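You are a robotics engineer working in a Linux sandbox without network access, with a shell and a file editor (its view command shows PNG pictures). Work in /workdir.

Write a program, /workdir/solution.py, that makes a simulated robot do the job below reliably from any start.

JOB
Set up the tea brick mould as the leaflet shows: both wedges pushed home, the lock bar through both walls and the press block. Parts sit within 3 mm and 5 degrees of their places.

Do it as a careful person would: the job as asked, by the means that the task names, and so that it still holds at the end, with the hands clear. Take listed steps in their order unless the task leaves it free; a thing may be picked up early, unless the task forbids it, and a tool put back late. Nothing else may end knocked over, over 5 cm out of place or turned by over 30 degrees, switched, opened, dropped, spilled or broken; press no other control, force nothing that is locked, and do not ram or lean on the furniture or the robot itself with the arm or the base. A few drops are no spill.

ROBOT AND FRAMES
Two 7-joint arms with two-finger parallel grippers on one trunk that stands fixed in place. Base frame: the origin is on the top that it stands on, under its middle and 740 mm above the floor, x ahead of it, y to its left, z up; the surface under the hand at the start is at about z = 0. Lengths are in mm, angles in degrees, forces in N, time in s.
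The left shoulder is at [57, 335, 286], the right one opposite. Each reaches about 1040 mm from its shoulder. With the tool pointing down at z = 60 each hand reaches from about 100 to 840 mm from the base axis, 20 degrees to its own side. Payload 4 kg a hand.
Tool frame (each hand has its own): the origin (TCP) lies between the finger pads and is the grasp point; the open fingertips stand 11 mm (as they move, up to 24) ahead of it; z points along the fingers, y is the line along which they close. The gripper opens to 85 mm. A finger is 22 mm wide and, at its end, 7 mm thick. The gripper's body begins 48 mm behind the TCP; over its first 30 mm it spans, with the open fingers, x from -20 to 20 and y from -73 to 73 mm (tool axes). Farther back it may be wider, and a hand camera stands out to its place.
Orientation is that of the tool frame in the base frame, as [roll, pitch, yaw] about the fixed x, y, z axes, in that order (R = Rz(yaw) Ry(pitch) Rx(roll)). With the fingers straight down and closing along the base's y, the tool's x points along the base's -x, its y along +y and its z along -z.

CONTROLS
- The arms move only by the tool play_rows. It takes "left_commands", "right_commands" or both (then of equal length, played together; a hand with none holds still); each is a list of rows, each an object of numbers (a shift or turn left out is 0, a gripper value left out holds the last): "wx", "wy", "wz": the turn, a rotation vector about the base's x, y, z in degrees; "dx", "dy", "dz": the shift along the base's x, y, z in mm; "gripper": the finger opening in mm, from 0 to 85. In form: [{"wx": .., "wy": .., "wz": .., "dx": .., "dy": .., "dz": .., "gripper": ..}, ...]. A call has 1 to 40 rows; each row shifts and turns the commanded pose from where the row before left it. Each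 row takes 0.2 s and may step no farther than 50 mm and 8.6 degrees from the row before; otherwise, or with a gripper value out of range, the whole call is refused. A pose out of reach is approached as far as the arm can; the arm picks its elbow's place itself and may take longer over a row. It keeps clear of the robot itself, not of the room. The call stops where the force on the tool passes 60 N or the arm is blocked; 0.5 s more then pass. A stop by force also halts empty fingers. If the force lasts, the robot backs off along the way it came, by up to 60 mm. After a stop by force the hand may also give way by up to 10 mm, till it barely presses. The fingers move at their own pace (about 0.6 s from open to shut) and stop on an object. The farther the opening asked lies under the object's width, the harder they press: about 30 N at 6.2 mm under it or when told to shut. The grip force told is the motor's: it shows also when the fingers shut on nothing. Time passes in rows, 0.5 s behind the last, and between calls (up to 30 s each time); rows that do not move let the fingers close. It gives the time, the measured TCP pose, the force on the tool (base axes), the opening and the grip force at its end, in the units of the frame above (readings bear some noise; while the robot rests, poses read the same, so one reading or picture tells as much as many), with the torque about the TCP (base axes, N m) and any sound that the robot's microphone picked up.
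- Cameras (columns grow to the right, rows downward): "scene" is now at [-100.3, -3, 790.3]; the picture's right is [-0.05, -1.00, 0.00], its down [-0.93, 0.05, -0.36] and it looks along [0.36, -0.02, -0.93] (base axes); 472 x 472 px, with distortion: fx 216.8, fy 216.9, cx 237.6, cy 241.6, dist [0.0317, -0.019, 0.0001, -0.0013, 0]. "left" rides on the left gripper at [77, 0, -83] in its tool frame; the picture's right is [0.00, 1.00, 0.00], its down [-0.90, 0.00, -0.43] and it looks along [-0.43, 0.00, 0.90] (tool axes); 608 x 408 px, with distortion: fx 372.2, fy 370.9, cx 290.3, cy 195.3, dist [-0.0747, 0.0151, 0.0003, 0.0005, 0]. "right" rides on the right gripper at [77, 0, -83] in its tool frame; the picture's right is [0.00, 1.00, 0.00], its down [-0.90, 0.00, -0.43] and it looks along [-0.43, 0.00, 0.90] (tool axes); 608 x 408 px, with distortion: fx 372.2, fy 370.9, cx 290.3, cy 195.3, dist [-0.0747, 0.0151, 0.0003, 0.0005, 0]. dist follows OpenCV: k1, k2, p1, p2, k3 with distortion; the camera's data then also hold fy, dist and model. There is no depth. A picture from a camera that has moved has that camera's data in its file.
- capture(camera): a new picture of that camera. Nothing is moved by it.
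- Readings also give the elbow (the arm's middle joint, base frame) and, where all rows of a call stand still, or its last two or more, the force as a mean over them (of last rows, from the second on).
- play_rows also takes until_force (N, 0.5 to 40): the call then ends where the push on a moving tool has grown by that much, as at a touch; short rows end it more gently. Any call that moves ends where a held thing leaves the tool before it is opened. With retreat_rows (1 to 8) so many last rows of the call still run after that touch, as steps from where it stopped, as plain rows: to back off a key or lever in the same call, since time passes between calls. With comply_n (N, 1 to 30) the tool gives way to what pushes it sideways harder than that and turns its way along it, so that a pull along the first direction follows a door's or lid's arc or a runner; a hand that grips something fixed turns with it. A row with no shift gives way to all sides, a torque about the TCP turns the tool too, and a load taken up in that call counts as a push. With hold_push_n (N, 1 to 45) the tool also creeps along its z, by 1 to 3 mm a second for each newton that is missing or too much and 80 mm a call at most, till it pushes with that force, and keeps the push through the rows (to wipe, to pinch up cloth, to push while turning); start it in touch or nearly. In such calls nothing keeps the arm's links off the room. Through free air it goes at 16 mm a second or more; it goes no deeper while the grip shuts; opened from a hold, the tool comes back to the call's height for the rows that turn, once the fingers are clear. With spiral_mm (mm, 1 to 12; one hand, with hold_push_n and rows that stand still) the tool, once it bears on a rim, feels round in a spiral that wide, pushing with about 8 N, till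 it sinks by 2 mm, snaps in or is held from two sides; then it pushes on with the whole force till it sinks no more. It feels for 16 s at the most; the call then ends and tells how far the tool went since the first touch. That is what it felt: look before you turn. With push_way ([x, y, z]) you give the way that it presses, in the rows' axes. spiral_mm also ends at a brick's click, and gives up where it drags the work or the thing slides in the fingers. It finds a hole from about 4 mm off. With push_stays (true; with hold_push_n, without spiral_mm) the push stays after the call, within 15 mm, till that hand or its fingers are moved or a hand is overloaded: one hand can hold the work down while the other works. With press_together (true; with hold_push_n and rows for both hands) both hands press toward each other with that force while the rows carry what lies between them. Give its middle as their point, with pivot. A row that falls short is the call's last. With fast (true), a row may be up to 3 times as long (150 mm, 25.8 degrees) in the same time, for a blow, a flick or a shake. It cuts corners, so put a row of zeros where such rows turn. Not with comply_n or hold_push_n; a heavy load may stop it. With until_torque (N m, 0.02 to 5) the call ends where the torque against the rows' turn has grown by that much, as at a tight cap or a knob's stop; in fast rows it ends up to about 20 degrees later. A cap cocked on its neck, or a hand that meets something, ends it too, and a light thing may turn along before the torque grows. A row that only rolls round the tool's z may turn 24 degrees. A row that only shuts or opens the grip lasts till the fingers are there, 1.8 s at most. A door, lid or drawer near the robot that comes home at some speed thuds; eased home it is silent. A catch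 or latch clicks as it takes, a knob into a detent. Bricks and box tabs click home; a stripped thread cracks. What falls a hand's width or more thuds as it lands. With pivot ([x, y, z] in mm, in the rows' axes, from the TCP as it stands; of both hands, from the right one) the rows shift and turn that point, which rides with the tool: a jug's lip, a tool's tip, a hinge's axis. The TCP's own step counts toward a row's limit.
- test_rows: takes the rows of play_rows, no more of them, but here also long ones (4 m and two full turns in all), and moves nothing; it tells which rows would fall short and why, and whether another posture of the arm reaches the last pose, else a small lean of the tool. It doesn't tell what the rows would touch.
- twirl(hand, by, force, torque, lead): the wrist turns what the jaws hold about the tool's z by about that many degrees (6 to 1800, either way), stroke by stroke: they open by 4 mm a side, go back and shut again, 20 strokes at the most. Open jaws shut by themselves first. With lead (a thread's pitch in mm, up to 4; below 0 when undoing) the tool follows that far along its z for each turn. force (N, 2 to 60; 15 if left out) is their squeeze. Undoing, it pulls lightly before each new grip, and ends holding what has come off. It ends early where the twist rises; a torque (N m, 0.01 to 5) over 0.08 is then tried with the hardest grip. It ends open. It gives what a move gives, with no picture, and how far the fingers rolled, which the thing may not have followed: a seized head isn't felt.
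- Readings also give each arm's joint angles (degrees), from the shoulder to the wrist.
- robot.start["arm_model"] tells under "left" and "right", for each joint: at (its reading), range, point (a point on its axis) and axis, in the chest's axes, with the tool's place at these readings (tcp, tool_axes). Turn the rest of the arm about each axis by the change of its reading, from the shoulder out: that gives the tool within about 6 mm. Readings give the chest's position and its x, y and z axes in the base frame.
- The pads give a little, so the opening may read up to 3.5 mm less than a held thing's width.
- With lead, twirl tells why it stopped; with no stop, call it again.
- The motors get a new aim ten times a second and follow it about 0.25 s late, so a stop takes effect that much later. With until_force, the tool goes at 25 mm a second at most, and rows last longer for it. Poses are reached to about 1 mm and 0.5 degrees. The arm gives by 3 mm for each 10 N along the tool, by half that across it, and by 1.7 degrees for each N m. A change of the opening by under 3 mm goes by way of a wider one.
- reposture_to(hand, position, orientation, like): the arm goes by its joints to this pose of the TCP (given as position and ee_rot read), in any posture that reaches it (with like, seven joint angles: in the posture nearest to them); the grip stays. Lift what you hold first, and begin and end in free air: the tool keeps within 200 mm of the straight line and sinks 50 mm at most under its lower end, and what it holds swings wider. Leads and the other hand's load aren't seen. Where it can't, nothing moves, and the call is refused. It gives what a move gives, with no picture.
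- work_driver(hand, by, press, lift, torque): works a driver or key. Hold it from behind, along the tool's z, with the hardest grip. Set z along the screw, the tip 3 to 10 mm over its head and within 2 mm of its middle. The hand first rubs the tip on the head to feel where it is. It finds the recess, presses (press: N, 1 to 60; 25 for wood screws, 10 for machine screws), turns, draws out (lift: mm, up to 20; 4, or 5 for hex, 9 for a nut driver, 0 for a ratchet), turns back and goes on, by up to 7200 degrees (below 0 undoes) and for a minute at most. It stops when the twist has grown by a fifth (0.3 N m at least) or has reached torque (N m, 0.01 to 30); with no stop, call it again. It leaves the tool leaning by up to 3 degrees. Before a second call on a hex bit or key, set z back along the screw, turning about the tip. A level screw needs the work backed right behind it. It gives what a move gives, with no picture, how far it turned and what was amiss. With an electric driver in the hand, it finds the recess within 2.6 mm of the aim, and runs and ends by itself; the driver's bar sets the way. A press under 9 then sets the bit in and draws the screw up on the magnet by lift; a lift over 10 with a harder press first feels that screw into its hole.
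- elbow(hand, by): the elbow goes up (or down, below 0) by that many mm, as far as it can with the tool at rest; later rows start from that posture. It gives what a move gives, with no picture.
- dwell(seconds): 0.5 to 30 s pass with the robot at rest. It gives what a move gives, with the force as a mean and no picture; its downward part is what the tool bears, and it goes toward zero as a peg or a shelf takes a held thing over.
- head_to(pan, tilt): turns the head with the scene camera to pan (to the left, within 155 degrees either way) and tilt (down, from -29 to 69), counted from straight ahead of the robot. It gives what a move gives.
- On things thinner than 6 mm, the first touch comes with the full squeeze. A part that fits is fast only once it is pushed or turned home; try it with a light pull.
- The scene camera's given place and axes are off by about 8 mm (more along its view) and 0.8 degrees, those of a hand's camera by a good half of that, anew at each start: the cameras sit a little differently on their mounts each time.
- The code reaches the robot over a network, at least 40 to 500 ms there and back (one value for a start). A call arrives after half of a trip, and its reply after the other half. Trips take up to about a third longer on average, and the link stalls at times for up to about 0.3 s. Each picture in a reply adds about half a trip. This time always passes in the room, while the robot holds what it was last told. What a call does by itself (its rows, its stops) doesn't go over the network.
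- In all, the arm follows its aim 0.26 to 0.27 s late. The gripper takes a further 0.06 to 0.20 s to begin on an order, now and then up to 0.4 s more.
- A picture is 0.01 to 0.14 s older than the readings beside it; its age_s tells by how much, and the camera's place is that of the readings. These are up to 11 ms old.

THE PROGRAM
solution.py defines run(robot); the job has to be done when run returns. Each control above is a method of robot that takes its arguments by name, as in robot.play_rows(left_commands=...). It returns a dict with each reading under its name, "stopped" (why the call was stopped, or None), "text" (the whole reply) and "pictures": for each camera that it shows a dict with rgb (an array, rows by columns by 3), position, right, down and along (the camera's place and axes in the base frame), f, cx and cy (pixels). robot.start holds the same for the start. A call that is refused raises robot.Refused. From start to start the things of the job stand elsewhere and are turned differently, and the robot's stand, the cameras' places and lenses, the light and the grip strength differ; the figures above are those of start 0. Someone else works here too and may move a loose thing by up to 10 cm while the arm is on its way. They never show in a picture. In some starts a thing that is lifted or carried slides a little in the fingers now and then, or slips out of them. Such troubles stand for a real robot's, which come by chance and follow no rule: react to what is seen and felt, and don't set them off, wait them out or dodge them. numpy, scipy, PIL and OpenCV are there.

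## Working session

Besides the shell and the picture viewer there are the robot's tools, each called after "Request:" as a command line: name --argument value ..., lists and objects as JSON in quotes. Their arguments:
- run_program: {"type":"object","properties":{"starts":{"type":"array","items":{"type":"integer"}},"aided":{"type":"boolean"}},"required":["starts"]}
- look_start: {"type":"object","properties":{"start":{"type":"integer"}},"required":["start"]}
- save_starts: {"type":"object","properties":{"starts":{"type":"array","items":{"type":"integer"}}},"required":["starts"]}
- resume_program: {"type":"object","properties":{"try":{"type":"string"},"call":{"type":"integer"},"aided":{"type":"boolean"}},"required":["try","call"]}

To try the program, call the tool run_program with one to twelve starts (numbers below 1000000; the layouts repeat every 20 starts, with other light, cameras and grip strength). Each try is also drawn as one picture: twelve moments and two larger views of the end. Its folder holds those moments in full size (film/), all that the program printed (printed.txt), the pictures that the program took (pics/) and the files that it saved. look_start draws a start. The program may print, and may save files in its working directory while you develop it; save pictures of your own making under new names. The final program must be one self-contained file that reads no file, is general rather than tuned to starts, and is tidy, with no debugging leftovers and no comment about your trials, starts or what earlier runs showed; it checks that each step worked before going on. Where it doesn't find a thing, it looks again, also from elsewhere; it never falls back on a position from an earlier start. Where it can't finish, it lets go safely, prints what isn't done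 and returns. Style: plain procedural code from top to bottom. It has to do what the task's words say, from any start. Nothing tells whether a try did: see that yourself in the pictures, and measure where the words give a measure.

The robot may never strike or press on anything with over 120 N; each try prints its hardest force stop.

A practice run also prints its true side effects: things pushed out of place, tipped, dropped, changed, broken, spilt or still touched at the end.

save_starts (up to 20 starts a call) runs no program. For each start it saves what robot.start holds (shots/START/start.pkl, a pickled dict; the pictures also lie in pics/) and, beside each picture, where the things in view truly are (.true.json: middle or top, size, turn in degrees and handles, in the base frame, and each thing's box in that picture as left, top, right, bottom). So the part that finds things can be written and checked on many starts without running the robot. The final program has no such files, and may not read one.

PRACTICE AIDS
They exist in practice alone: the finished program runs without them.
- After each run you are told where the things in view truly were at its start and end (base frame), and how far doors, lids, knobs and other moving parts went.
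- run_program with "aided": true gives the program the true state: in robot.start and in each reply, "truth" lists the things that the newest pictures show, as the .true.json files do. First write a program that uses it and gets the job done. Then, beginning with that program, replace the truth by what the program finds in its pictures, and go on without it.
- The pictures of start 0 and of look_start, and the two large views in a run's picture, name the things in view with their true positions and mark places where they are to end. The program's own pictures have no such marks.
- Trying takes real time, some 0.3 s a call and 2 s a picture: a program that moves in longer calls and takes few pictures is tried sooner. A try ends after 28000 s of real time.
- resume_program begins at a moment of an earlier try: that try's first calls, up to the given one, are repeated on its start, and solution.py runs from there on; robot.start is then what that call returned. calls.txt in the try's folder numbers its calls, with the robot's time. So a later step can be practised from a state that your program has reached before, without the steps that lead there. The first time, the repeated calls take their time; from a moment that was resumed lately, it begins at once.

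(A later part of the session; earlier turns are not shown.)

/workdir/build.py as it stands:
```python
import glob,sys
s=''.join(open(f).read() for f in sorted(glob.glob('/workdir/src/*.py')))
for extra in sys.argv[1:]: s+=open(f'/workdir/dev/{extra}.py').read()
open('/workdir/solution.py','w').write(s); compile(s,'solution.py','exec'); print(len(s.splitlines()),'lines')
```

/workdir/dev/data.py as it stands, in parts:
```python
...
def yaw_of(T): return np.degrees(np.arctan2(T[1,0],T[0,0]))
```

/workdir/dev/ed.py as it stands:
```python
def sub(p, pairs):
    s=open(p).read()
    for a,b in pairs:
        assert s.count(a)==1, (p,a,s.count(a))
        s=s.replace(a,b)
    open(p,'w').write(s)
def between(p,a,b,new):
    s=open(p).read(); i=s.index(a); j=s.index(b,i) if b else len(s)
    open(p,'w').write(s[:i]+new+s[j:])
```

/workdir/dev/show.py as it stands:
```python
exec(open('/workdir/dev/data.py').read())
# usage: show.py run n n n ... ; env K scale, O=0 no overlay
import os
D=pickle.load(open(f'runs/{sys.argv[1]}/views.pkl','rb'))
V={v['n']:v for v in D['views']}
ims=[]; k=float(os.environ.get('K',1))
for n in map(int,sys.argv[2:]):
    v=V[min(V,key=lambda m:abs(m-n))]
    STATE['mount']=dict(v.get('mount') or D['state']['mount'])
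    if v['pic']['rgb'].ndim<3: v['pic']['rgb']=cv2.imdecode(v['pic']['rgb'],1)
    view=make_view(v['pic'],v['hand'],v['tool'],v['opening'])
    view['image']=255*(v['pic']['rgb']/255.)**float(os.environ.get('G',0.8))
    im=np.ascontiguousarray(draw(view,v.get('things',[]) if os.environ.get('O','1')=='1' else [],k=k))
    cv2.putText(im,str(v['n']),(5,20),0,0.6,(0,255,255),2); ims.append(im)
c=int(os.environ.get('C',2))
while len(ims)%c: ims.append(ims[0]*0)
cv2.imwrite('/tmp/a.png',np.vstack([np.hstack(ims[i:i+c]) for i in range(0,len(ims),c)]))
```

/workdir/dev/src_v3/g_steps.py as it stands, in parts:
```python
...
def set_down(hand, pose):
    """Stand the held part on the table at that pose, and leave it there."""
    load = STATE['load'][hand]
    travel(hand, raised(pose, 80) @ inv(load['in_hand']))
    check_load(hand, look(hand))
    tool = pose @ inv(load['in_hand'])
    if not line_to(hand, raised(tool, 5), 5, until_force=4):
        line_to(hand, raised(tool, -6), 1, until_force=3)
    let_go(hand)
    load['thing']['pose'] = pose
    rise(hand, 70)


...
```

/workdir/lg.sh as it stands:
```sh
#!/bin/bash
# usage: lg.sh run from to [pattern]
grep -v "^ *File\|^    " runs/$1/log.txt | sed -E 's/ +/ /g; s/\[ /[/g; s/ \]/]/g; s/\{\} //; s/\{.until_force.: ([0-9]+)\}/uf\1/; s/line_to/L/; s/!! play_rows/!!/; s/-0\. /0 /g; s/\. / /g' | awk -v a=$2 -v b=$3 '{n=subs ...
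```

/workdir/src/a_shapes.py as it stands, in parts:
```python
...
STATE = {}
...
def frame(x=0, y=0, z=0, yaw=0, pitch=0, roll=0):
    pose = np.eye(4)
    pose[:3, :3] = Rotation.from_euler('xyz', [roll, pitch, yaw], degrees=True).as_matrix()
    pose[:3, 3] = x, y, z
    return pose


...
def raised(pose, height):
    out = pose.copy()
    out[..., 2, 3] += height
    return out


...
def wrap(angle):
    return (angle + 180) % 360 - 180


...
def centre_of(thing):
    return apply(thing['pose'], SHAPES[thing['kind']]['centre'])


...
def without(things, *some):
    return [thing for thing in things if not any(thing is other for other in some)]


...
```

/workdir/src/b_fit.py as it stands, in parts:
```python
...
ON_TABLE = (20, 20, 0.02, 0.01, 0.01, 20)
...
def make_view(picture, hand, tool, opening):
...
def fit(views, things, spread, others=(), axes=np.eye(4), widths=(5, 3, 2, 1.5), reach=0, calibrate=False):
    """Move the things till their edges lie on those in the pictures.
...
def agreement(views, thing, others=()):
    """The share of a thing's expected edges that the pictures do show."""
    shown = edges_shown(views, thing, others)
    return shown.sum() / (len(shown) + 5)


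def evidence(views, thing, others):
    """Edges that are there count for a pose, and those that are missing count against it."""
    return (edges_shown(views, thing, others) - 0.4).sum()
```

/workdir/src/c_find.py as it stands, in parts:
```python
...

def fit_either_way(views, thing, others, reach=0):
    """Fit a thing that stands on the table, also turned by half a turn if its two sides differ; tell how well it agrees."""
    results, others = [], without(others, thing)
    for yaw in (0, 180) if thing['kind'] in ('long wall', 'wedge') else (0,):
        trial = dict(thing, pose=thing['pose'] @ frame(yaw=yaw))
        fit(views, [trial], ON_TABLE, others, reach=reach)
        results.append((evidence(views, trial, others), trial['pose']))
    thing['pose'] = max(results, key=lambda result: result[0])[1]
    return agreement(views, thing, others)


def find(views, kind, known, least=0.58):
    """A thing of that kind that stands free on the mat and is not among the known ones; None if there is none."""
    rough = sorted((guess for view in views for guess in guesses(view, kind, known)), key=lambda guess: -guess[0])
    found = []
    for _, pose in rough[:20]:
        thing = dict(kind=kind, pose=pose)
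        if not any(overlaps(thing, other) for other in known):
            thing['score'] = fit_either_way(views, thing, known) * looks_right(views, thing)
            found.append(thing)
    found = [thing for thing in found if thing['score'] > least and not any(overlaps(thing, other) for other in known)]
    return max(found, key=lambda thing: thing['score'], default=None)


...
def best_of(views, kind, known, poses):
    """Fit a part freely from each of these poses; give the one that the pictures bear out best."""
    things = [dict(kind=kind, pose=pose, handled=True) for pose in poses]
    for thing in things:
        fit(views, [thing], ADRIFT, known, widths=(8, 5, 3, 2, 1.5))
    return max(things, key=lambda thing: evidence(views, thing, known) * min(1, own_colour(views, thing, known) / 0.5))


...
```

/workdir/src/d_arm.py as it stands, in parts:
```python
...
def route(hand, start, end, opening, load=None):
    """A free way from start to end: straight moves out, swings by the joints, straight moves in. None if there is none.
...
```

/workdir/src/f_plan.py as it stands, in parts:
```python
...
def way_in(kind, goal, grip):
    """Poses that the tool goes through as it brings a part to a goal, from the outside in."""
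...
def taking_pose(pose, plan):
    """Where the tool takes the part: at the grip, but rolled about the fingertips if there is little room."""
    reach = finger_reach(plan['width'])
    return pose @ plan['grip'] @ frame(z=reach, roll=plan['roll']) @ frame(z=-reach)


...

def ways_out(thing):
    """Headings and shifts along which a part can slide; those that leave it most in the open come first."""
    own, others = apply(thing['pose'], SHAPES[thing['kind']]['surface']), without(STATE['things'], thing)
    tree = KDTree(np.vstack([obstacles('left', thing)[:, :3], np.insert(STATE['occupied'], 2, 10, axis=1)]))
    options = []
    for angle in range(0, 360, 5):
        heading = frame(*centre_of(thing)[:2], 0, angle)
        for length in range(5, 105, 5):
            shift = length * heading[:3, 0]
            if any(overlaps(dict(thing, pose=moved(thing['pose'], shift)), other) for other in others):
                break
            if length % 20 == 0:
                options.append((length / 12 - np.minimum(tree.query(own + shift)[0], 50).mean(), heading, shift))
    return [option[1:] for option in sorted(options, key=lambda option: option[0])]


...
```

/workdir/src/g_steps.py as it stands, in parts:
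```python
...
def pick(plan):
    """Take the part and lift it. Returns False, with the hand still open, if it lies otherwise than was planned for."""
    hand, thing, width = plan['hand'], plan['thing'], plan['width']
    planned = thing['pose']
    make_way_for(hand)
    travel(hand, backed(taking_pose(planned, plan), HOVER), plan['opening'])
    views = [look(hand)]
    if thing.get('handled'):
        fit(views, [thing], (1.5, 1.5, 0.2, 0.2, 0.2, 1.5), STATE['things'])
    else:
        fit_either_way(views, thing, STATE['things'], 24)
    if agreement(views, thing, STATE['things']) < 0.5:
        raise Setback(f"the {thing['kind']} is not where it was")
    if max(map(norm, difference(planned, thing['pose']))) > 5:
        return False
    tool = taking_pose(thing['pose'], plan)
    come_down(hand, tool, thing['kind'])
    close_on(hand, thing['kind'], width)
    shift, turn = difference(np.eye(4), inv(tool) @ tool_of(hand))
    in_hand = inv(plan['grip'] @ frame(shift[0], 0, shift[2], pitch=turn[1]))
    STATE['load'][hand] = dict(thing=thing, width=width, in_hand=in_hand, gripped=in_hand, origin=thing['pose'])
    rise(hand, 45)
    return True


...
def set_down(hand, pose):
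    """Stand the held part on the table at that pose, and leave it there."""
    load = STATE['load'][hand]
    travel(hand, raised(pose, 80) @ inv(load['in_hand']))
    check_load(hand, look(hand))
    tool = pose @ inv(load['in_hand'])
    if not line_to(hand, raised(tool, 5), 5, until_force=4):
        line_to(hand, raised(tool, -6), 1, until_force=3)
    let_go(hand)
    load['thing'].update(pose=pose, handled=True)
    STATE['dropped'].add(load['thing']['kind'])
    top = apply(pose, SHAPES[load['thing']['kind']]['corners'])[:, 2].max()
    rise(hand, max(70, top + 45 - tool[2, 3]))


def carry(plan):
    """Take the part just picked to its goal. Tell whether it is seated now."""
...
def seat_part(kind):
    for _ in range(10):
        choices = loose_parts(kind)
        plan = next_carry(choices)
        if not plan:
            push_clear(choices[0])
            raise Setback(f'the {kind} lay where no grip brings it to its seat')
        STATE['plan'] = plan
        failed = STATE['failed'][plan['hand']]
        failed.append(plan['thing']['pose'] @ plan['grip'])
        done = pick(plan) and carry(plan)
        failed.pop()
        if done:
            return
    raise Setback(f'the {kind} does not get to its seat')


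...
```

```bash
cd /workdir && W=180 ./lg.sh 026_start68 620 962 "SETBACK" ; W=150 ./lg.sh 026_start67 574 582; python - <<'E'
import pickle
for run,ns,name in (('75',(912,1004),'wedge'),('61',(504,),'wedge')):
    D=pickle.load(open(f'/workdir/runs/026_start{run}/views.pkl','rb'))
    for v in D['views']:
        if v['n'] in ns: print(v['n'],[(t['centre'],t['yaw'],t['tilt']) for t in v['truth'] if name in t['name']])
E
K=1 O=0 C=2 python dev/show.py 026_start75 912 1004; cp /tmp/a.png /tmp/b.png;  K=1 O=0 C=2 python dev/show.py 026_start61 494 504; python -c "
import cv2,numpy as np; cv2.imwrite('/tmp/a.png',np.vstack([cv2.imread('/tmp/b.png'),cv2.imread('/tmp/a.png')]))"; W=150 ./lg.sh 026_start61 492 498;  W=150 ./lg.sh 026_start75 899 905; W=150 ./lg.sh 026_start75 990 996
```

```text
[816 2518s] carry SETBACK the wedge does not go in
[574 1852s] set_fingers 29.7 -> 30.1 grip 0.0 F [-0.4, 0.3, 0.7]
[575 1857s] travel left [89.2 -172.6 131.8 180 -25 -97.4] dq 2
[576 1857s] fit_either_way press block 0.94 [83.8 -211.4 -0.2 0 0 82.7]
[577 1860s] L (5,) uf6 err [0 -0.3 -0.1 0.1 -0.1 -0.] F [0.4, 0.0, -0.5] op 30.1
[578 1863s] L (5,) uf6 err [-0.2 -1 -1.6 0.1 -0.1 -0.] F [0.7, -0.3, -0.5] op 30.1
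[579 1865s] L (5,) uf6 err [0.1 -0.2 -0.4 0.1 -0.1 -0.] F [-0.2, -0.1, 0.1] op 30.1
[580 1867s] set_fingers 0.0 -> 14.0 grip 22.4 F [0.7, -0.4, 0.5]
[581 1870s] L (5,) uf12 err [-0.3 -0.1 1.3 0 0 0.] F [-0.1, 0.8, -1.5] op 14.0
[581 1870s] pick True
[581 1870s] travel SETBACK no free way for the left hand
[581 1870s] carry SETBACK no free way for the left hand
[582 1884s] L (5,) uf12 err [-0.5 0.4 0 0 -0.1 0.] F [0.4, 0.0, -0.9] op 14.0
912 [([398.0, -354.0, 19.0], 90.0, 180), ([328.0, -26.0, 37.0], -96.0, 0)]
1004 [([419.0, 317.0, 20.0], 32.0, 90), ([328.0, -26.0, 37.0], -96.0, 0)]
504 [([365.0, -320.0, 6.0], 0.0, 83), ([361.0, 26.0, 37.0], -93.0, 0)]
[492 1479s] L () err [-0.7 0.4 0 0 0 -0.2] F [-0.3, 0.3, -0.2] op 40.1
[492 1479s] travel left [365 -302.7 117.9 180 -50 -90.] dq 4
[493 1479s] check_load 0.46 in_hand [-10.8 0 36.6 -130.1 0.1 -90.1]
[494 1483s] L (5,) uf4 err [-0.2 -0.4 0.7 -0.2 -0.1 -0.2] F [1.3, -0.7, 1.3] op 40.1
[495 1483s] !! touch [-1.1, 0.9, 1.7] []
[495 1484s] L (1,) uf3 err [-0.3 -0.4 11.7 -0.1 0 -0.1] F [-1.1, 0.9, 1.7] op 40.1
[496 1486s] set_fingers 46.8 -> 46.9 grip 0.0 F [-0.4, 0.4, 0.1]
[497 1490s] L (5,) uf12 err [0.2 0.7 0.8 0 0 0.] F [0.8, -0.8, 1.0] op 46.9
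[497 1490s] carry False
[497 1490s] next_carry ==== wedge right grip [0 8 46.9 180 0 90.] roll 0 op 56 cost 0.6 seat 0
[498 1493s] L () err [0 0 0.8 0.3 0 0.1] F [-0.4, -0.3, -0.1] op 46.9
[899 3127s] L () err [0.1 0.5 -0.1 -0.2 0.1 -0.4] F [-0.4, -0.2, 0.4] op 14.5
[899 3127s] travel left [396.2 -344 118.2 -180 -50 -90.] dq 5
[900 3127s] check_load 0.38 in_hand [-22.5 0 32.9 -180 -50 -0.]
[901 3132s] L (5,) uf4 err [-0.3 0.6 -1.4 0.1 0.1 -0.] F [-0.2, 0.6, -0.6] op 14.5
[902 3132s] !! touch [1.0, 0.3, 0.9] []
[902 3134s] L (1,) uf3 err [0.6 0.2 6.1 0 0.1 0.] F [1.0, 0.3, 0.9] op 14.5
[903 3136s] set_fingers 22.8 -> 23.1 grip 0.0 F [-1.0, 0.1, 0.3]
[904 3140s] L (5,) uf12 err [-0.8 -0.2 0.2 0 0 0.] F [0.8, 0.2, 0.7] op 23.1
[904 3140s] carry False
[904 3140s] next_carry ==== wedge right grip [0 8 46.9 180 0 90.] roll 0 op 56 cost 0.6 seat 0
[905 3143s] L () err [-0.7 -1.5 -1.2 0 0 0.] F [0.5, 0.0, 0.0] op 23.1
[990 3421s] L () err [-0.2 0.4 0.5 -0.1 0.1 -0.] F [0.3, 0.0, -0.9] op 12.6
[990 3421s] travel right [386.9 298.9 115.6 180 -50.2 30.] dq 1
[991 3421s] check_load 0.05 in_hand [-17.9 0.1 3.4 0 39.8 0.]
[992 3426s] L (5,) uf4 err [0.4 0.2 -0.4 -0.1 0.1 -0.] F [-0.5, 0.7, 0.6] op 12.6
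[993 3426s] !! touch [0.6, -0.8, 1.0] []
[993 3429s] L (1,) uf3 err [0.2 1 4.6 0.2 -0.3 -0.1] F [0.6, -0.8, 1.0] op 12.6
[994 3430s] set_fingers 22.8 -> 23.0 grip 0.1 F [-0.6, -0.6, 0.4]
[995 3434s] L (5,) uf12 err [0.1 -1.2 1.2 0.1 0 0.1] F [0.3, 0.2, 0.1] op 23.0
[995 3434s] carry False
[995 3434s] next_carry ==== wedge left grip [11.3 0 37.4 180 -50 180.] roll 0 op 32 cost 4.7 stage [378.8 -340 -0.2 0 0 90.]
[996 3438s] L () err [0 -0.1 0.3 0 0 0.] F [0.2, 0.0, -0.1] op 23.0
```

View /tmp/a.png

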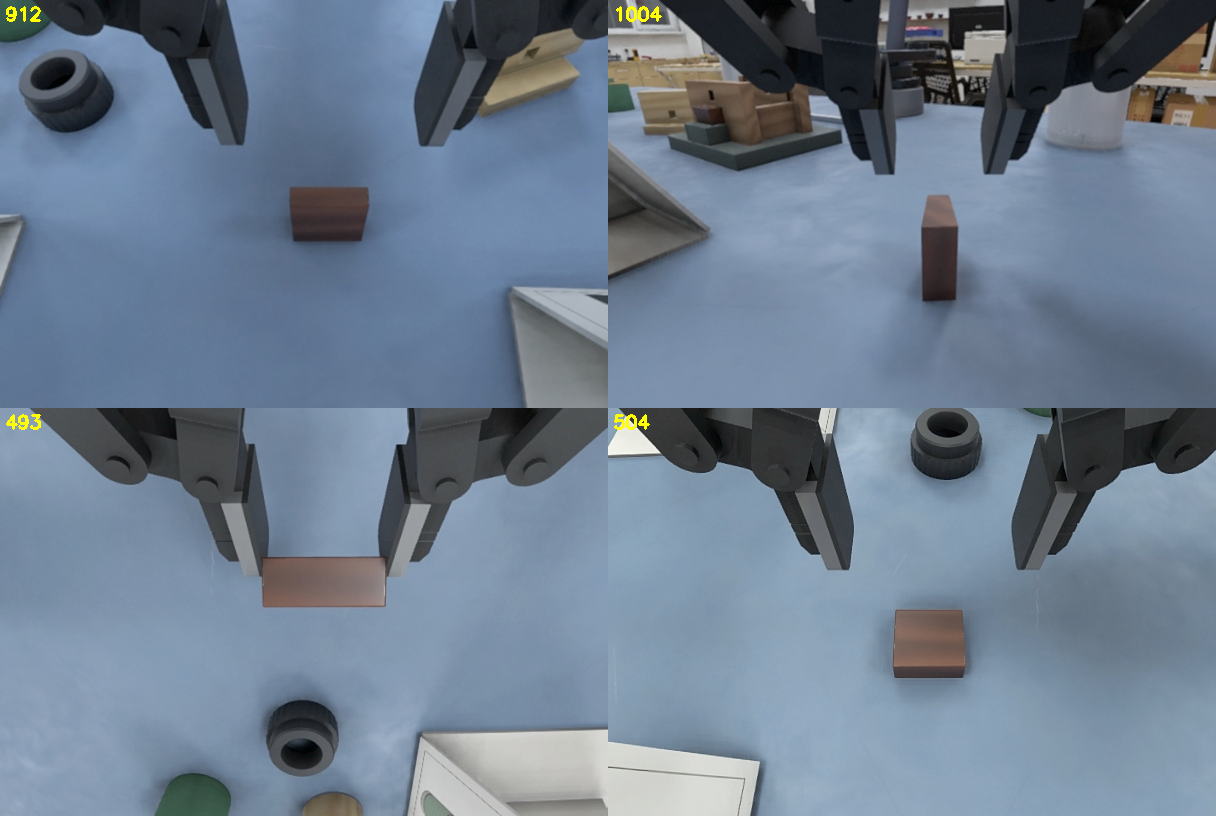

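```bash
cd /workdir && W=260 ./lg.sh 026_start75 560 1110 "====|DROP|find_anyhow|push_clear|set_fingers 0.0|check_load" | sed 's/ middle.*//; s/, ([^)]*37.0], -96.0, 0)//' | cut -c1-190 | head -42; echo;  W=260 ./lg.sh 026_start68 750 816 "====|check_load|fit_eith|set_fingers 0.0" | head -9
```

```text
[560 1916s] check_load 0.81 in_hand [-0.4 0.1 39.6 180 0.1 179.9]
[563 1920s] check_load 0.71 in_hand [-0.4 0.1 39.6 180 0.1 180.]
[570 1936s] next_carry ==== wedge right grip [0 8 46.9 180 0 90.] roll 0 op 56 cost 0.6 seat 0
[581 1969s] set_fingers 0.0 -> 40.2 grip 21.7 F [0.7, 0.3, 0.7]
[584 1985s] ######## DROP wedge [28.9 31.3 112.5 -0.5 -0.1 -1.3]
[640 2181s] find_anyhow wedge spot [288 6 63] [264.1 2 46 97.4 84.3 106.4] 0.61 truth [([284.0, 1.0, 46.0], 70.0, 90), ([290.0, -345.0, 19.0], -146.0, 0)]
[661 2276s] find_anyhow wedge spot [294 -342 21] [290.5 -345.4 -0.3 0.5 0 -146.1] 0.83 truth [([284.0, 1.0, 46.0], 70.0, 90), ([290.0, -345.0, 19.0], -146.0, 0)]
[661 2276s] next_carry ==== NO PLAN wedge[264.1 2 46 97.4 84.3 106.4]
[664 2315s] set_fingers 0.0 -> 0.3 grip 17.0 F [-0.5, 0.8, -0.2]
[670 2330s] push_clear done
[728 2528s] find_anyhow wedge spot [294 -342 21] [290.6 -345.4 -0.2 0.3 0.1 -146.] 0.83 truth [([283.0, -2.0, 46.0], -78.0, 90), ([290.0, -345.0, 19.0], -146.0, 0)]
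[749 2607s] find_anyhow wedge spot [288 0 63] [265.2 -6.9 45.5 -63.6 -89.5 -99.5] 0.63 truth [([283.0, -2.0, 46.0], -78.0, 90), ([290.0, -345.0, 19.0], -146.0, 0)]
[749 2607s] next_carry ==== NO PLAN wedge[265.2 -6.9 45.5 -63.6 -89.5 -99.5]
[752 2653s] set_fingers 0.0 -> 0.0 grip 17.8 F [-1.0, 0.0, 0.4]
[758 2668s] push_clear done
[816 2871s] find_anyhow wedge spot [288 -342 21] [290.6 -345.5 -0.3 0.3 -0.1 -146.] 0.82 truth [([284.0, -8.0, 47.0], -81.0, 88), ([290.0, -345.0, 19.0], -146.0, 0)]
[836 2947s] find_anyhow wedge spot [288 -12 63] [302.3 -3.1 47 -98.6 72.1 98.1] 0.66 truth [([284.0, -8.0, 47.0], -81.0, 88), ([290.0, -345.0, 19.0], -146.0, 0)]
[836 2947s] next_carry ==== wedge left grip [-21.5 0 30.7 180 82.8 180.] roll 0 op 32 cost 2.5 stage [384.5 289.3 19.7 -60 90 0.]
[843 2979s] set_fingers 0.0 -> 14.6 grip 21.7 F [-0.3, -0.5, 0.2]
[848 2997s] check_load 0.34 in_hand [27.5 0.7 25.5 -179.8 -83 -179.9]
[852 3010s] next_carry ==== wedge right grip [0 13.9 45.8 180 20.3 90.] roll 0 op 56 cost 2.7 seat 0
[862 3037s] set_fingers 0.0 -> 39.8 grip 21.7 F [-0.5, 0.1, 0.7]
[866 3046s] check_load 0.73 in_hand [1.9 0 47.9 -159.9 0 89.9]
[869 3051s] check_load 0.74 in_hand [1.9 0 47.9 -159.9 0 89.9]
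[877 3069s] set_fingers 0.0 -> 0.0 grip 15.2 F [-0.6, 0.0, -0.1]
[883 3083s] next_carry ==== wedge left grip [-11.3 0 37.4 180 -50 0.] roll 0 op 32 cost 4.7 stage [396.2 -355 -0.2 0 0 -90.]
[893 3108s] set_fingers 0.0 -> 14.5 grip 21.4 F [0.6, -0.6, 1.0]
[900 3127s] check_load 0.38 in_hand [-22.5 0 32.9 -180 -50 -0.]
[904 3140s] next_carry ==== wedge right grip [0 8 46.9 180 0 90.] roll 0 op 56 cost 0.6 seat 0
[972 3365s] find_anyhow wedge spot [396 -348 3] [398 -354.3 37.6 -179.4 0.2 90.3] 0.78 truth [([398.0, -354.0, 19.0], 90.0, 180)]
[972 3365s] next_carry ==== wedge right grip [15.8 0 9 0 -39.8 0.] roll 0 op 32 cost 5.3 stage [379.3 294.5 19.7 -150 -90 0.]
[985 3404s] set_fingers 0.0 -> 15.5 grip 22.3 F [1.1, 0.0, 0.8]
[991 3421s] check_load 0.05 in_hand [-17.9 0.1 3.4 0 39.8 0.]
[995 3434s] next_carry ==== wedge left grip [11.3 0 37.4 180 -50 180.] roll 0 op 32 cost 4.7 stage [378.8 -340 -0.2 0 0 90.]
[1062 3659s] find_anyhow wedge spot [414 318 15] [403 306.3 19.9 -161.4 -89.7 14.6] 0.80 truth [([419.0, 317.0, 20.0], 32.0, 90)]
[1062 3659s] next_carry ==== wedge left grip [11.3 0 37.4 180 -50.3 180.] roll 0 op 32 cost 4.8 stage [393.8 -355 -0.2 0 0 90.]
[1069 3682s] set_fingers 0.0 -> 16.0 grip 21.9 F [0.6, -0.2, 0.1]
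[1076 3701s] check_load 0.69 in_hand [-19.2 0.1 31.9 -180 47.9 -180.]
[1080 3714s] next_carry ==== wedge right grip [0 8 46.9 180 0 -90.] roll 0 op 56 cost 2.6 seat 0
[1092 3743s] set_fingers 0.0 -> 39.8 grip 21.9 F [-0.1, -0.1, -0.2]
[1097 3754s] check_load 0.63 in_hand [8.3 -0.2 46.9 179.8 0 -90.1]
[1100 3760s] check_load 0.79 in_hand [8.3 -0.1 46.9 179.7 0 -90.1]

[754 2441s] check_load 0.42 in_hand [7.8 0.2 47.3 179.9 0 -89.8]
[757 2446s] check_load 0.82 in_hand [7.7 0 47.3 179.9 0 -89.9]
[761 2451s] check_load 0.85 in_hand [7.8 0 47.3 179.9 0 -89.8]
[765 2456s] check_load 0.78 in_hand [7.8 0 47.3 179.9 0 -89.9]
[769 2461s] check_load 0.87 in_hand [7.4 0 47.1 -179 0 -89.7]
[773 2466s] check_load 0.86 in_hand [7.8 -0.1 47.3 179.9 0 -89.8]
[777 2470s] check_load 0.78 in_hand [7.8 0 47.3 179.9 0 -89.8]
[781 2474s] check_load 0.78 in_hand [7.8 0 47.3 179.9 0 -89.8]
[785 2479s] check_load 0.79 in_hand [7.8 0 47.3 179.9 0 -89.8]
```

```bash
cd /workdir && W=200 ./lg.sh 026_start68 735 762 | grep -v "L (5,)"; python - <<'E'
import pickle
D=pickle.load(open(f'/workdir/runs/026_start68/views.pkl','rb'))
for v in D['views']:
    if v['n'] in (754,757,761,777): print(v['n'],[(t['name'][:6],t['centre'],t['yaw'],t['tilt']) for t in v['truth'] if 'wedge' in t['name'] or 'long' in t['name'] or 'bed' in t['name']])
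E
K=1.3 O=1 C=2 python dev/show.py 026_start68 757 777
```

```text
[737 2395s] L () err [-1.7 -0.9 0 0.3 -0.3 0.4] F [1.0, 0.7, -0.5] op 16.3
[737 2395s] travel left [372.5 77.1 120.1 180 -30.1 30.] dq 2
[738 2395s] check_load 0.90 in_hand [-11.3 0 34.4 -179.9 -30.8 -0.2]
[740 2400s] !! touch [0.7, 0.0, 0.2] []
[740 2402s] L (1,) uf3 err [-1 -0.4 7 -0.1 -0.1 0.] F [0.7, 0.0, 0.2] op 16.3
[741 2403s] set_fingers 22.8 -> 23.1 grip 0.1 F [-0.8, 0.0, 0.2]
[742 2407s] carry False
[742 2407s] next_carry ==== wedge left grip [0 8 46.9 180 0 -90.] roll 0 op 56 cost 0.6 seat 0
[743 2410s] set_fingers 55.8 -> 56.1 grip 0.1 F [-0.1, 0.1, -0.1]
[744 2418s] travel left [375.4 88 124.7 180 0 -60.] dq 1
[749 2426s] set_fingers 0.0 -> 40.2 grip 42.7 F [0.2, -1.1, 2.7]
[750 2429s] pick True
[751 2431s] L () err [0 0.8 -0.1 0 0 0.] F [0.5, -0.1, -0.5] op 40.2
[753 2441s] travel left [179.2 -97.4 142.9 180 0 70.5] dq 1
[754 2441s] check_load 0.42 in_hand [7.8 0.2 47.3 179.9 0 -89.8]
[754 2441s] check_mould 0.89 bed [198.9 -41.4 160.4] sh[0.4 0 0 0 0 1.1] we[-0.3 0.7 0 0 0 -0.]
[755 2443s] L (4,) uf5 err [-0.7 0 -0.2 0.2 -0.1 -0.2] F [-0.2, -0.3, -0.5] op 40.2
[756 2446s] L (4,) uf5 err [0.7 -0.6 -0.7 -0.3 0.1 -0.2] F [-0.3, 0.4, -0.7] op 40.2
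[757 2446s] check_load 0.82 in_hand [7.7 0 47.3 179.9 0 -89.9]
[757 2446s] check_mould 0.90 bed [198.7 -41.4 160.4] sh[0.1 0 0 0 0 1.1] we[-0.3 0.7 0 0 0 -0.]
[758 2448s] L (1,) uf4 err [-0.4 0 -1 -0.3 0.1 -0.] F [0.2, 0.1, -0.4] op 40.2
[759 2448s] !! touch [-0.3, -0.8, 0.4] []
[759 2450s] L (1,) uf4 err [-0.1 -0.1 4.8 -0.3 0.1 -0.] F [-0.3, -0.8, 0.4] op 40.2
[761 2451s] check_load 0.85 in_hand [7.8 0 47.3 179.9 0 -89.8]
[761 2451s] check_mould 0.89 bed [199 -41.5 160.3] sh[0.2 -0.1 0 0 0 0.9] we[-0.3 0.7 0 0 0 -0.]
[762 2453s] L (1,) uf4 err [-0.8 0.4 0.7 0.2 0 -0.1] F [-0.2, 0.1, -0.7] op 40.2
754 [('iron m', [199.0, -42.0, 19.0], -19.0, 0), ('long m', [211.0, -9.0, 46.0], -19.0, 0), ('dark w', [216.0, 6.0, 37.0], -19.0, 0), ('long m', [188.0, -74.0, 46.0], 160.0, 0), ('dark w', [182.0, -90.0, 115.0], -20.0, 0)]
757 [('iron m', [199.0, -42.0, 19.0], -19.0, 0), ('long m', [211.0, -9.0, 46.0], -19.0, 0), ('dark w', [216.0, 6.0, 37.0], -19.0, 0), ('long m', [188.0, -74.0, 46.0], 160.0, 0), ('dark w', [182.0, -92.0, 61.0], -20.0, 0)]
761 [('iron m', [199.0, -42.0, 19.0], -19.0, 0), ('long m', [211.0, -9.0, 46.0], -19.0, 0), ('dark w', [216.0, 6.0, 37.0], -19.0, 0), ('long m', [188.0, -74.0, 46.0], 160.0, 0), ('dark w', [181.0, -90.0, 61.0], -20.0, 0)]
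777 [('iron m', [199.0, -42.0, 19.0], -19.0, 0), ('long m', [211.0, -9.0, 46.0], -19.0, 0), ('dark w', [216.0, 6.0, 37.0], -19.0, 0), ('long m', [188.0, -74.0, 46.0], 160.0, 0), ('dark w', [181.0, -90.0, 61.0], -20.0, 0)]
```

View /tmp/a.png

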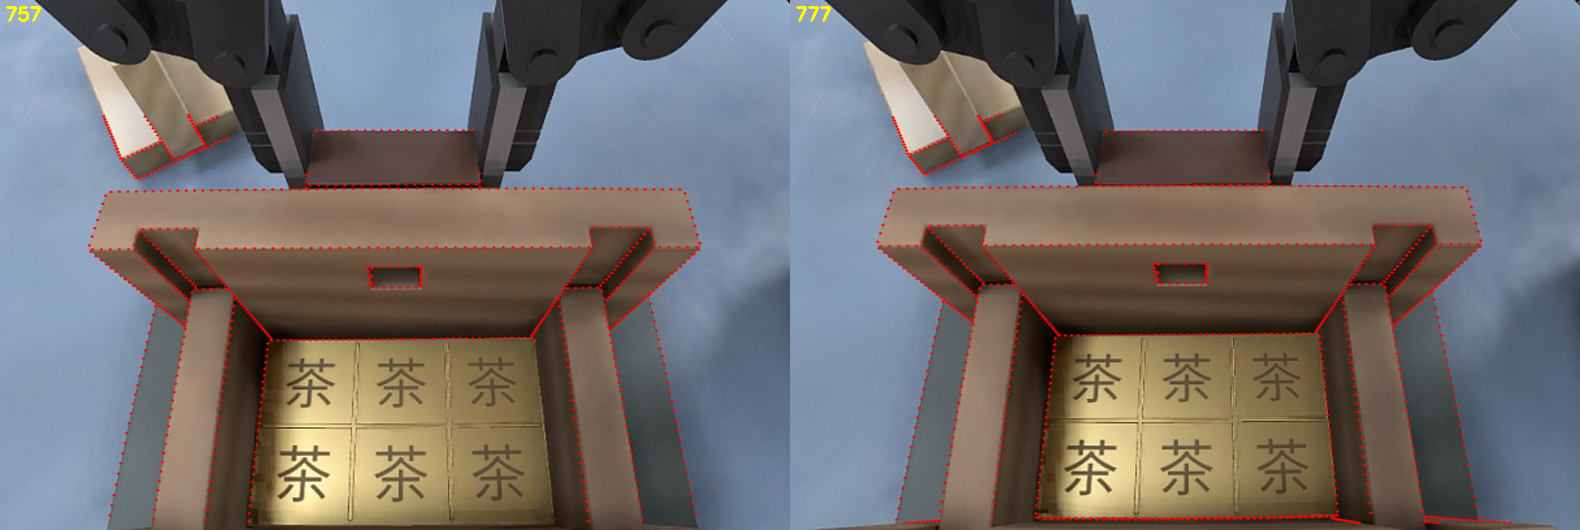

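```bash
cd /workdir && grep -n "wedge" runs/026_start68/log.txt | sed -E 's/ +/ /g' | grep -v "check_mould" | cut -c1-130 | awk -F: '$1<100000' | head -30 | tail -22; grep -h "fit_either_way wedge" runs/02[01]*/log.txt | sed -E 's/ +/ /g' | awk '{print $5}' | sort | uniq -c | head -5; grep -h -B1 "pick False" runs/02[0146]*/log.txt | grep -v "pick False\|^--" | cut -c1-120
```

```text
316: wedge [ 171.6 -316.1 -0.2 0. 0. 38.5] 0.85
317: wedge [383.5 -37.3 -0.2 0. 0. -7.3] 0.80
417: wedge [ 172. -316.3 -0.2 0. 0. 38.6] 0.90
418: wedge [384.7 -37. -0.2 0. 0. -7. ] 0.87
510: wedge [ 171.3 -316.2 -0.2 0. 0. 38.6] 0.91
511: wedge [384.3 -36.6 -0.2 0. 0. -7. ] 0.84
598: wedge [ 171.4 -316.5 -0.2 0. 0. 37.7] 0.87
599: wedge [384.5 -36.9 -0.2 -0. 0. -7.2] 0.87
633:[686 2232s] next_carry ==== wedge left grip [ 0. 8. 46.9 180. -0. 90. ] roll 0 op 56 cost 0.6 seat 0
639:[692 2256s] fit_either_way wedge 0.90 [384.3 -37.2 -0.2 0. 0. -7.7]
672:[718 2306s] next_carry ==== wedge left grip [ 7.3 0. 40.7 180. -30. 180. ] roll 0 op 32 cost 2.3 stage [378.9 80.6 -0.2 0. 0. 
676:[722 2329s] fit_either_way wedge 0.86 [ 171.7 -316.5 -0.2 -0. -0. -142.3]
678:[722 2329s] next_carry ==== wedge left grip [ -6.2 0. 41.3 180. 25. 180. ] roll 0 op 32 cost 2.3 stage [393.9 305.6 -0.2 0. 0.
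680:[724 2343s] fit_either_way wedge 0.85 [ 171. -316.4 -0.2 0. 0. 37.7]
682:[724 2343s] next_carry ==== wedge left grip [ 7.3 0. 40.7 180. -30. 180. ] roll 0 op 32 cost 2.3 stage [378.9 80.6 -0.2 0. 0. 
684:[726 2360s] fit_either_way wedge 0.83 [ 171.5 -316.5 -0.2 -0. -0. -142.2]
686:[726 2360s] next_carry ==== wedge left grip [ -7.3 0. 40.7 180. -30. 0. ] roll 0 op 32 cost 2.3 stage [379.4 81.1 -0.2 0. 0. 3
688:[727 2360s] fit_either_way wedge 0.84 [ 171.5 -316.6 -0.2 -0. -0. -142.2]
706:[742 2407s] next_carry ==== wedge left grip [ 0. 8. 46.9 180. 0. -90. ] roll 0 op 56 cost 0.6 seat 0
811:[816 2518s] carry SETBACK the wedge does not go in
854:[879 2730s] find_anyhow wedge spot [378 78 21] [ 379.5 77.5 -0.2 0.6 0.3 -150.4] 0.82 truth [([216.0, 6.0, 37.0], -19.0, 0), (
859: wedge [ 379.5 77.5 -0.2 0.6 0.3 -150.4] 0.82
      1 0.71
      1 0.73
      1 0.76
      1 0.77
      1 0.78
[141 434s] fit_either_way long wall 0.92 [388.9 385.7  64.7 122.   90.   61.7]
[149 453s] fit_either_way long wall 0.92 [ 423.8  324.3   64.7 -141.9   90.   -22.4]
[156 470s] fit_either_way long wall 0.91 [ 388.7  386.    64.7 -102.    90.  -162.2]
[163 488s] fit_either_way long wall 0.91 [ 423.9  324.5   64.7 -102.1   90.    17.5]
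[170 505s] fit_either_way long wall 0.93 [ 388.5  386.1   64.7  -86.2   90.  -146.5]
[177 523s] fit_either_way long wall 0.91 [424.  324.3  64.7 -89.3  90.   30.4]
[184 541s] fit_either_way long wall 0.93 [ 389.1  385.7   64.7 -100.2   90.  -160.4]
[191 559s] fit_either_way long wall 0.91 [423.8 324.3  64.7 -94.6  90.   25.1]
[198 576s] fit_either_way long wall 0.93 [ 389.   385.4   64.7  -91.5   90.  -151.7]
[214 642s] fit_either_way long wall 0.92 [ 423.9  324.1   64.7 -147.8  -90.    87.5]
[222 661s] fit_either_way long wall 0.93 [ 388.6  386.3   64.7 -113.8  -90.  -126.5]
[229 678s] fit_either_way long wall 0.92 [ 424.   324.3   64.7 -145.8  -90.    85.4]
[236 695s] fit_either_way long wall 0.93 [ 388.9  385.9   64.7 -118.7  -90.  -121.6]
[243 713s] fit_either_way long wall 0.91 [ 423.7  324.4   64.7 -115.6  -90.    55.2]
[250 730s] fit_either_way long wall 0.93 [ 388.7  386.2   64.7 -114.1  -90.  -126.2]
[257 748s] fit_either_way long wall 0.92 [ 423.9  324.1   64.7 -115.8  -90.    55.4]
[264 765s] fit_either_way long wall 0.91 [ 389.   385.6   64.7 -109.7  -90.  -130.6]
[271 783s] fit_either_way long wall 0.91 [ 423.9  324.3   64.7 -111.6  -90.    51.2]
[278 800s] fit_either_way long wall 0.95 [ 388.4  386.3   64.7 -103.6  -90.  -136.6]
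[294 864s] fit_either_way long wall 0.91 [ 423.9  324.1   64.7  116.4  -90.  -176.7]
[302 883s] fit_either_way long wall 0.91 [ 388.9  385.6   64.7  -97.2  -90.  -143.1]
[309 901s] fit_either_way long wall 0.92 [ 423.9  324.4   64.7 -103.   -90.    42.6]
[316 919s] fit_either_way long wall 0.93 [ 388.7  386.    64.7  -83.2  -90.  -157.1]
[323 936s] fit_either_way long wall 0.91 [423.8 324.4  64.7 -84.  -90.   23.6]
[330 954s] fit_either_way long wall 0.94 [ 388.5  385.9   64.7  -77.3  -90.  -162.9]
[337 972s] fit_either_way long wall 0.91 [423.8 324.3  64.7 -91.6 -90.   31.3]
[344 989s] fit_either_way long wall 0.91 [ 388.9  385.8   64.7  -79.5  -90.  -160.7]
[351 1007s] fit_either_way long wall 0.92 [423.7 324.4  64.7 -19.3 -90.  -41. ]
[358 1025s] fit_either_way long wall 0.93 [ 388.6  385.8   64.7  -93.2  -90.  -147.1]
[722 2329s] fit_either_way wedge 0.86 [ 171.7 -316.5   -0.2   -0.    -0.  -142.3]
[724 2343s] fit_either_way wedge 0.85 [ 171.  -316.4   -0.2    0.     0.    37.7]
[726 2360s] fit_either_way wedge 0.83 [ 171.5 -316.5   -0.2   -0.    -0.  -142.2]
```

```bash
cd /workdir && cat > dev/t10.py <<'E'
exec(open('/workdir/dev/data.py').read())
cv2.setNumThreads(1)
out=[]
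for f in sorted(sum((glob.glob(f'runs/{r}*/views.pkl') for r in sys.argv[2:]),[])):
    D=pickle.load(open(f,'rb')); STATE['mount']=D['state']['mount']
    st=D['states'][min(k for k in D['states'] if isinstance(k,int))]; first=min(k for k in D['states'] if isinstance(k,int))
    V=[]
    for v in D['views']:
        if v['n']>520: break
        if v['pic']['rgb'].ndim<3: v['pic']['rgb']=cv2.imdecode(v['pic']['rgb'],1)
        V.append(v)
    things=st['things']
    for x in [t for t in things if t['kind']=='wedge']:
        tr=min((t for v in V[:12] for t in v['truth'] if 'wedge' in t['name']),key=lambda t:norm(np.array(t['centre'][:2])-x['pose'][:2,3]))
        ok=abs(wrap(yaw_of(x['pose'])-tr['yaw']))<90
        good=x['pose'] if ok else x['pose']@frame(yaw=180)
        rows=[]
        for v in V:
            if not any(t['centre']==tr['centre'] and t['yaw']==tr['yaw'] for t in v['truth']): continue
            kind='survey' if v['tool'][2,3]>400 else 'pick' if norm(v['tool'][:3,3]-centre_of(x))<125 else 'other'
            if v['n']>first and kind!='pick': continue
            view=make_view(v['pic'],v['hand'],v['tool'],v['opening']); others=without(things,x) if kind!='pick' else []
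            e=[]
            for yaw in (0,180):
                t=dict(kind='wedge',pose=good@frame(yaw=yaw)); fit([view],[t],(2,2,0.02,0.01,0.01,2),others); e.append(evidence([view],t,others))
            if e[0] or e[1]: rows.append((kind,v['n'],e[0]-e[1],e[0]))
        out.append((f,ok,rows))
        print(f[5:16],'ok' if ok else 'WRONG',*(k[0]+':'+','.join(f'{r[2]:.0f}' for r in rows if r[0]==k) for k in('survey','other','pick')),flush=True)
pickle.dump(out,open(sys.argv[1],'wb'))
E
export OMP_NUM_THREADS=1 OPENBLAS_NUM_THREADS=1; (python dev/t10.py /tmp/w1.pkl 020 > /tmp/w1.txt 2>&1 &); python dev/t10.py /tmp/w2.pkl 021 026 > /tmp/w2.txt 2>&1; sleep 5; cat /tmp/w1.txt /tmp/w2.txt
```

```text
020_start20 ok s:22,4,5 o: p:18,20
020_start20 ok s:3,3,33 o: p:29
020_start21 ok s:21,35,7 o:7,3,17,16 p:36
020_start21 ok s:28,11,19 o:2,-0 p:36
020_start22 ok s:0,6,18 o:30,22,1,20 p:1
020_start22 ok s:23,31,26 o:20,43,51,7,26,42,19 p:36
020_start23 ok s:16,5 o:11,17,27,2,-2 p:9
020_start23 ok s:45,26,13,-16,18 o:25,51,10 p:34
020_start24 ok s:18,27,29 o:16,9,21,19,8 p:
020_start24 ok s:22,18,21 o:11,30,22,39,13,15 p:
020_start25 ok s:-1,32,1,4 o:3,0,-1,9 p:29
020_start25 ok s:2,31,14 o:-2,33,41,4,7 p:29
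020_start26 ok s:10,25,15 o: p:36
020_start26 ok s:15,45 o:0,17,2,6 p:33
020_start27 ok s:36,9,26 o:46,18 p:34
020_start27 ok s:5,18,7 o:43,15,23,11,3,42,23,31 p:31,32
020_start28 ok s:6,15,7 o:-1 p:23
020_start28 ok s:3,4,21 o:28,5,10,22 p:34
020_start30 ok s:12,19,31 o:0,-0,7,3 p:37
020_start30 ok s:16,16,13 o:32,39,22,9,40,37,37 p:21
020_start31 ok s:22,48,-10 o:16,22,30,7,36,23,20 p:22
020_start31 ok s:1,10 o: p:31
020_start32 ok s:16,19 o: p:22
020_start32 ok s:1,-2,43 o:46,31,26,44,37 p:21
021_start29 ok s:24,14,46 o:-10 p:8
021_start29 ok s:23,35 o: p:27
021_start33 ok s:1,29,10 o:-1,-3 p:13
021_start33 ok s:23,23,11 o:20,14,24,25,23 p:27
021_start34 ok s:10,49,22 o: p:27
021_start34 ok s:21,27,38 o:3,5,18,-1 p:37
021_start35 ok s:40,16,20 o: p:24,36
021_start35 ok s:17,15 o: p:23
021_start36 ok s:32,45 o:11,23,10 p:31
021_start36 ok s:-2,21,27 o:2 p:38
021_start37 ok s:7,20,17 o: p:14
021_start37 ok s:10,23,35 o:21,26,27 p:39
021_start38 ok s:43,26,8 o:48,31,44,24,45,23,50 p:29
021_start38 ok s:7,10 o: p:37,11
021_start39 ok s:8,18,23 o:50,20,12,48 p:34,19
021_start39 ok s:2,3,4,31,20 o: p:25
021_start44 ok s:22,28,20 o:17,29,17,35,14,12 p:20
021_start44 ok s:21,27,14 o:12,13,43,25,10 p:34
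026_start61 ok s:12,41,9 o:9,6,8,17 p:33
026_start61 ok s:22,-1,18 o:3,3 p:38
026_start63 ok s:43,24,15,-13,17 o:36,50,23 p:
026_start63 ok s:13,8 o:6,17,26,-1 p:
026_start64 ok s:21,19,13 o:17,37,36,37,14,16 p:
026_start64 ok s:22,23,19 o:8,15,43,22,16 p:16
026_start67 ok s:36,9,27 o:5,14 p:30
026_start67 ok s:9,17,8 o:41,20,28,8,11,38,6,33 p:31
026_start68 ok s:-1,16,5 o: p:
026_start68 ok s:12,23 o:15,13,27,22 p:
026_start69 ok s:25,17,30 o: p:12
026_start69 ok s:27,40 o: p:24
026_start75 ok s:40,14,12 o: p:1,24
026_start75 ok s:0,17,11 o: p:2,-1,1
```

```bash
cd /workdir && python - <<'E'
exec(open('dev/ed.py').read())
between('src/c_find.py','def fit_either_way(','def find(','''def fit_either_way(views, thing, others, reach=0):
    """Fit a thing that stands on the table, also turned by half a turn if its two sides differ; tell how well it agrees.

    The evidence for the way it faces adds up from one look to the next.
    """
    results, others = [], without(others, thing)
    for yaw in (0, 180) if thing['kind'] in ('long wall', 'wedge') else (0,):
        trial = dict(thing, pose=thing['pose'] @ frame(yaw=yaw))
        fit(views, [trial], ON_TABLE, others, reach=reach)
        results.append((evidence(views, trial, others) + (0 if yaw else thing['facing']), trial['pose']))
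    thing['pose'] = max(results, key=lambda result: result[0])[1]
    thing['facing'] = np.ptp([result[0] for result in results])
    return agreement(views, thing, others)


''')
sub('src/c_find.py',[("        thing = dict(kind=kind, pose=pose)\n        if not any","        thing = dict(kind=kind, pose=pose, facing=0)\n        if not any"),
("dict(kind=kind, pose=pose, handled=True)","dict(kind=kind, pose=pose, facing=8)")])
sub('src/g_steps.py',[("""    if thing.get('handled'):
        fit(views, [thing], (1.5, 1.5, 0.2, 0.2, 0.2, 1.5), STATE['things'])
    else:
        fit_either_way(views, thing, STATE['things'], 24)
""","""    if planned[2, 2] > 0.999 and planned[2, 3] < 2:
        fit_either_way(views, thing, STATE['things'], 24)
    else:
        fit(views, [thing], (1.5, 1.5, 0.2, 0.2, 0.2, 1.5), STATE['things'])
"""),("load['thing'].update(pose=pose, handled=True)","load['thing']['pose'] = pose"),
("""        done = pick(plan) and carry(plan)
        failed.pop()
        if done:
            return
""","""        if can_carry(plan):
            done = pick(plan) and carry(plan)
            failed.pop()
            if done:
                return
""")])
sub('src/f_plan.py',[("def ways_out(thing):",'''def can_carry(plan):
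    """Whether there is a free way for the part, once lifted, to its goal."""
    thing, grip = plan['thing'], plan['grip']
    start, end = raised(taking_pose(thing['pose'], plan), 45), way_in(thing['kind'], plan['goal'], grip)[0]
    return route(plan['hand'], start, end, plan['width'], dict(thing=thing, in_hand=inv(grip))) is not None


def ways_out(thing):''')])
E
export OMP_NUM_THREADS=1 OPENBLAS_NUM_THREADS=1
(timeout 570 python dev/t4.py 0 1 2 3 4 5 6 7 8 9 > /tmp/t4a.txt 2>&1 &) ; timeout 570 python dev/t4.py 10 11 12 13 14 15 16 17 18 19; sleep 20; cat /tmp/t4a.txt
```

```text
10 12  pl:r2t0h120/4 lo:r-1t0h159/3 lo:l1t10h159/4 sh:r-1t0h136/4 sh:l2t10h139/4 we:l1t0h143/3 we:r1t0h143/3 pr:l1t0h158/3 lo:l2t0h133/4
11 14  pl:r0t0h120/3 lo:l-1t0h159/3 lo:l-1t0h159/3 sh:l-1t0h136/4 sh:r-1t0h136/5 we:l1t0h143/4 we:l2t10h143/3 pr:l-1t0h158/3 lo:l2t0h133/4
12 20  pl:r0t0h120/3 lo:l-1t0h159/3 lo:l-1t0h159/3 sh:r-1t0h136/4 sh:r1t10h139/4 we:l1t0h143/3 we:l4t0h149/3 pr:l-1t0h158/4 lo:l2t0h133/3
13 13  pl:r0t0h120/3 lo:l-1t0h159/3 lo:l-1t0h159/4 sh:l-1t0h136/4 sh:l-1t0h136/4 we:l1t0h143/4 we:r1t0h143/3 pr:l-1t0h158/3 lo:l2t0h133/4
14 11  pl:l0t0h120/3 lo:r-1t0h159/3 lo:l-1t0h159/4 sh:l-1t0h136/4 sh:l-1t0h136/5 we:r1t0h143/3 we:r2t0h143/4 pr:l0t0h158/3 lo:r2t0h133/3
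15 14  pl:r1t0h120/3 lo:l-1t0h159/3 lo:l-1t0h159/3 sh:r-1t0h136/4 sh:r-1t0h136/3 we:r1t0h143/3 we:r3t20h142/4 pr:l-1t0h158/3 lo:l2t0h136/3R-10
16 13  pl:r0t0h120/3 lo:r-1t0h159/3 lo:l-1t0h159/4 sh:l-1t0h136/4 sh:l-1t0h136/4 we:l1t0h143/3 we:r3t20h142/3 pr:l-0t10h158/5 lo:l2t0h133/3
17 24  pl:r0t0h120/3 lo:l-1t0h159/3 lo:l-1t0h159/4 sh:l-1t0h136/4 sh:l4t10h139/4 we:r1t0h143/3 we:l3t40h150/5>l1t0h143/3 pr:l-1t0h158/3 lo:l2t0h133/3
18 15  pl:r0t0h120/3 lo:l-1t0h159/3 lo:l-1t0h159/3 sh:l-1t0h136/3 sh:r3t10h139/4 we:l1t0h143/4 we:l2t10h143/4 pr:l7t40h155/4 lo:r2t0h133/3
19 16  pl:r4t20h120/4 lo:l-1t0h159/3 lo:l-1t0h159/3 sh:l-0t0h136/4 sh:l1t10h136/4 we:r1t0h143/6 we:r2t0h143/4 pr:l-1t0h158/3 lo:l2t0h133/3
0 39  pl:r0t0h120/3 lo:r-1t0h159/3 lo:r-1t0h159/3 sh:l-1t0h136/4 sh:r1t10h139/3R-5 we:r1t0h143/3 we:l3t40h150/5>r1t0h143/4 pr:l-0t0h158/3 lo:r2t0h133/3
1 14  pl:r0t0h120/3 lo:l-1t0h159/3 lo:l-1t0h159/3 sh:l-1t0h136/5 sh:r3t10h139/3 we:l1t0h143/4 we:r1t0h143/3 pr:l-1t0h158/3 lo:l2t0h133/4
2 19  pl:r0t0h120/3 lo:r-1t0h159/3 lo:l-1t0h159/3 sh:l-1t0h136/4 sh:r4t25h143/3 we:l1t0h143/4 we:l11t10h139/3 pr:l1t10h158/4 lo:l2t0h133/3
3 20  pl:l0t0h120/3>r3t20h120/3 lo:r1t25h157/3 lo:l5t30h180/4 sh:l3t20h141/4 sh:l4t20h141/5 we:l2t10h143/3 we:l12t25h141/4 pr:r1t20h157/4 lo:l3t10h136/3
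4 34  pl:r1t0h120/3 lo:l-1t0h159/3 lo:l-1t0h159/4 sh:r-1t0h136/4 sh:l0t10h120/5>l-1t0h136/4 we:l1t0h143/4 we:l1t0h143/4 pr:l-1t0h158/3 lo:r2t0h133/5
5 16  pl:r0t0h120/3 lo:r-1t0h159/3 lo:l-1t0h159/5 sh:l-1t0h136/4 sh:l-1t0h136/4 we:l1t0h143/4 we:l1t0h143/4 pr:r1t10h158/4 lo:l2t0h133/3
6 23  pl:r0t0h120/3 lo:l-1t0h159/3 lo:l-1t0h159/4 sh:r-1t0h136/4 sh:r1t10h136/3 we:r1t0h143/3 we:l5t50h150/5>l1t0h143/3 pr:l-1t0h158/3 lo:l2t0h133/4
```

```bash
cd /workdir && tail -3 /tmp/t4a.txt; cp -r src dev/src_v4; python build.py debug
```

```text
5 16  pl:r0t0h120/3 lo:r-1t0h159/3 lo:l-1t0h159/5 sh:l-1t0h136/4 sh:l-1t0h136/4 we:l1t0h143/4 we:l1t0h143/4 pr:r1t10h158/4 lo:l2t0h133/3
6 23  pl:r0t0h120/3 lo:l-1t0h159/3 lo:l-1t0h159/4 sh:r-1t0h136/4 sh:r1t10h136/3 we:r1t0h143/3 we:l5t50h150/5>l1t0h143/3 pr:l-1t0h158/3 lo:l2t0h133/4
7 23  pl:r3t0h120/4 lo:l-1t0h159/3 lo:r-1t0h159/3 sh:l-1t0h136/4 sh:r-1t0h136/4 we:l1t0h143/3 we:r1t0h143/3 pr:l4t25h180/6 lo:r2t0h150/3
1767 lines
```

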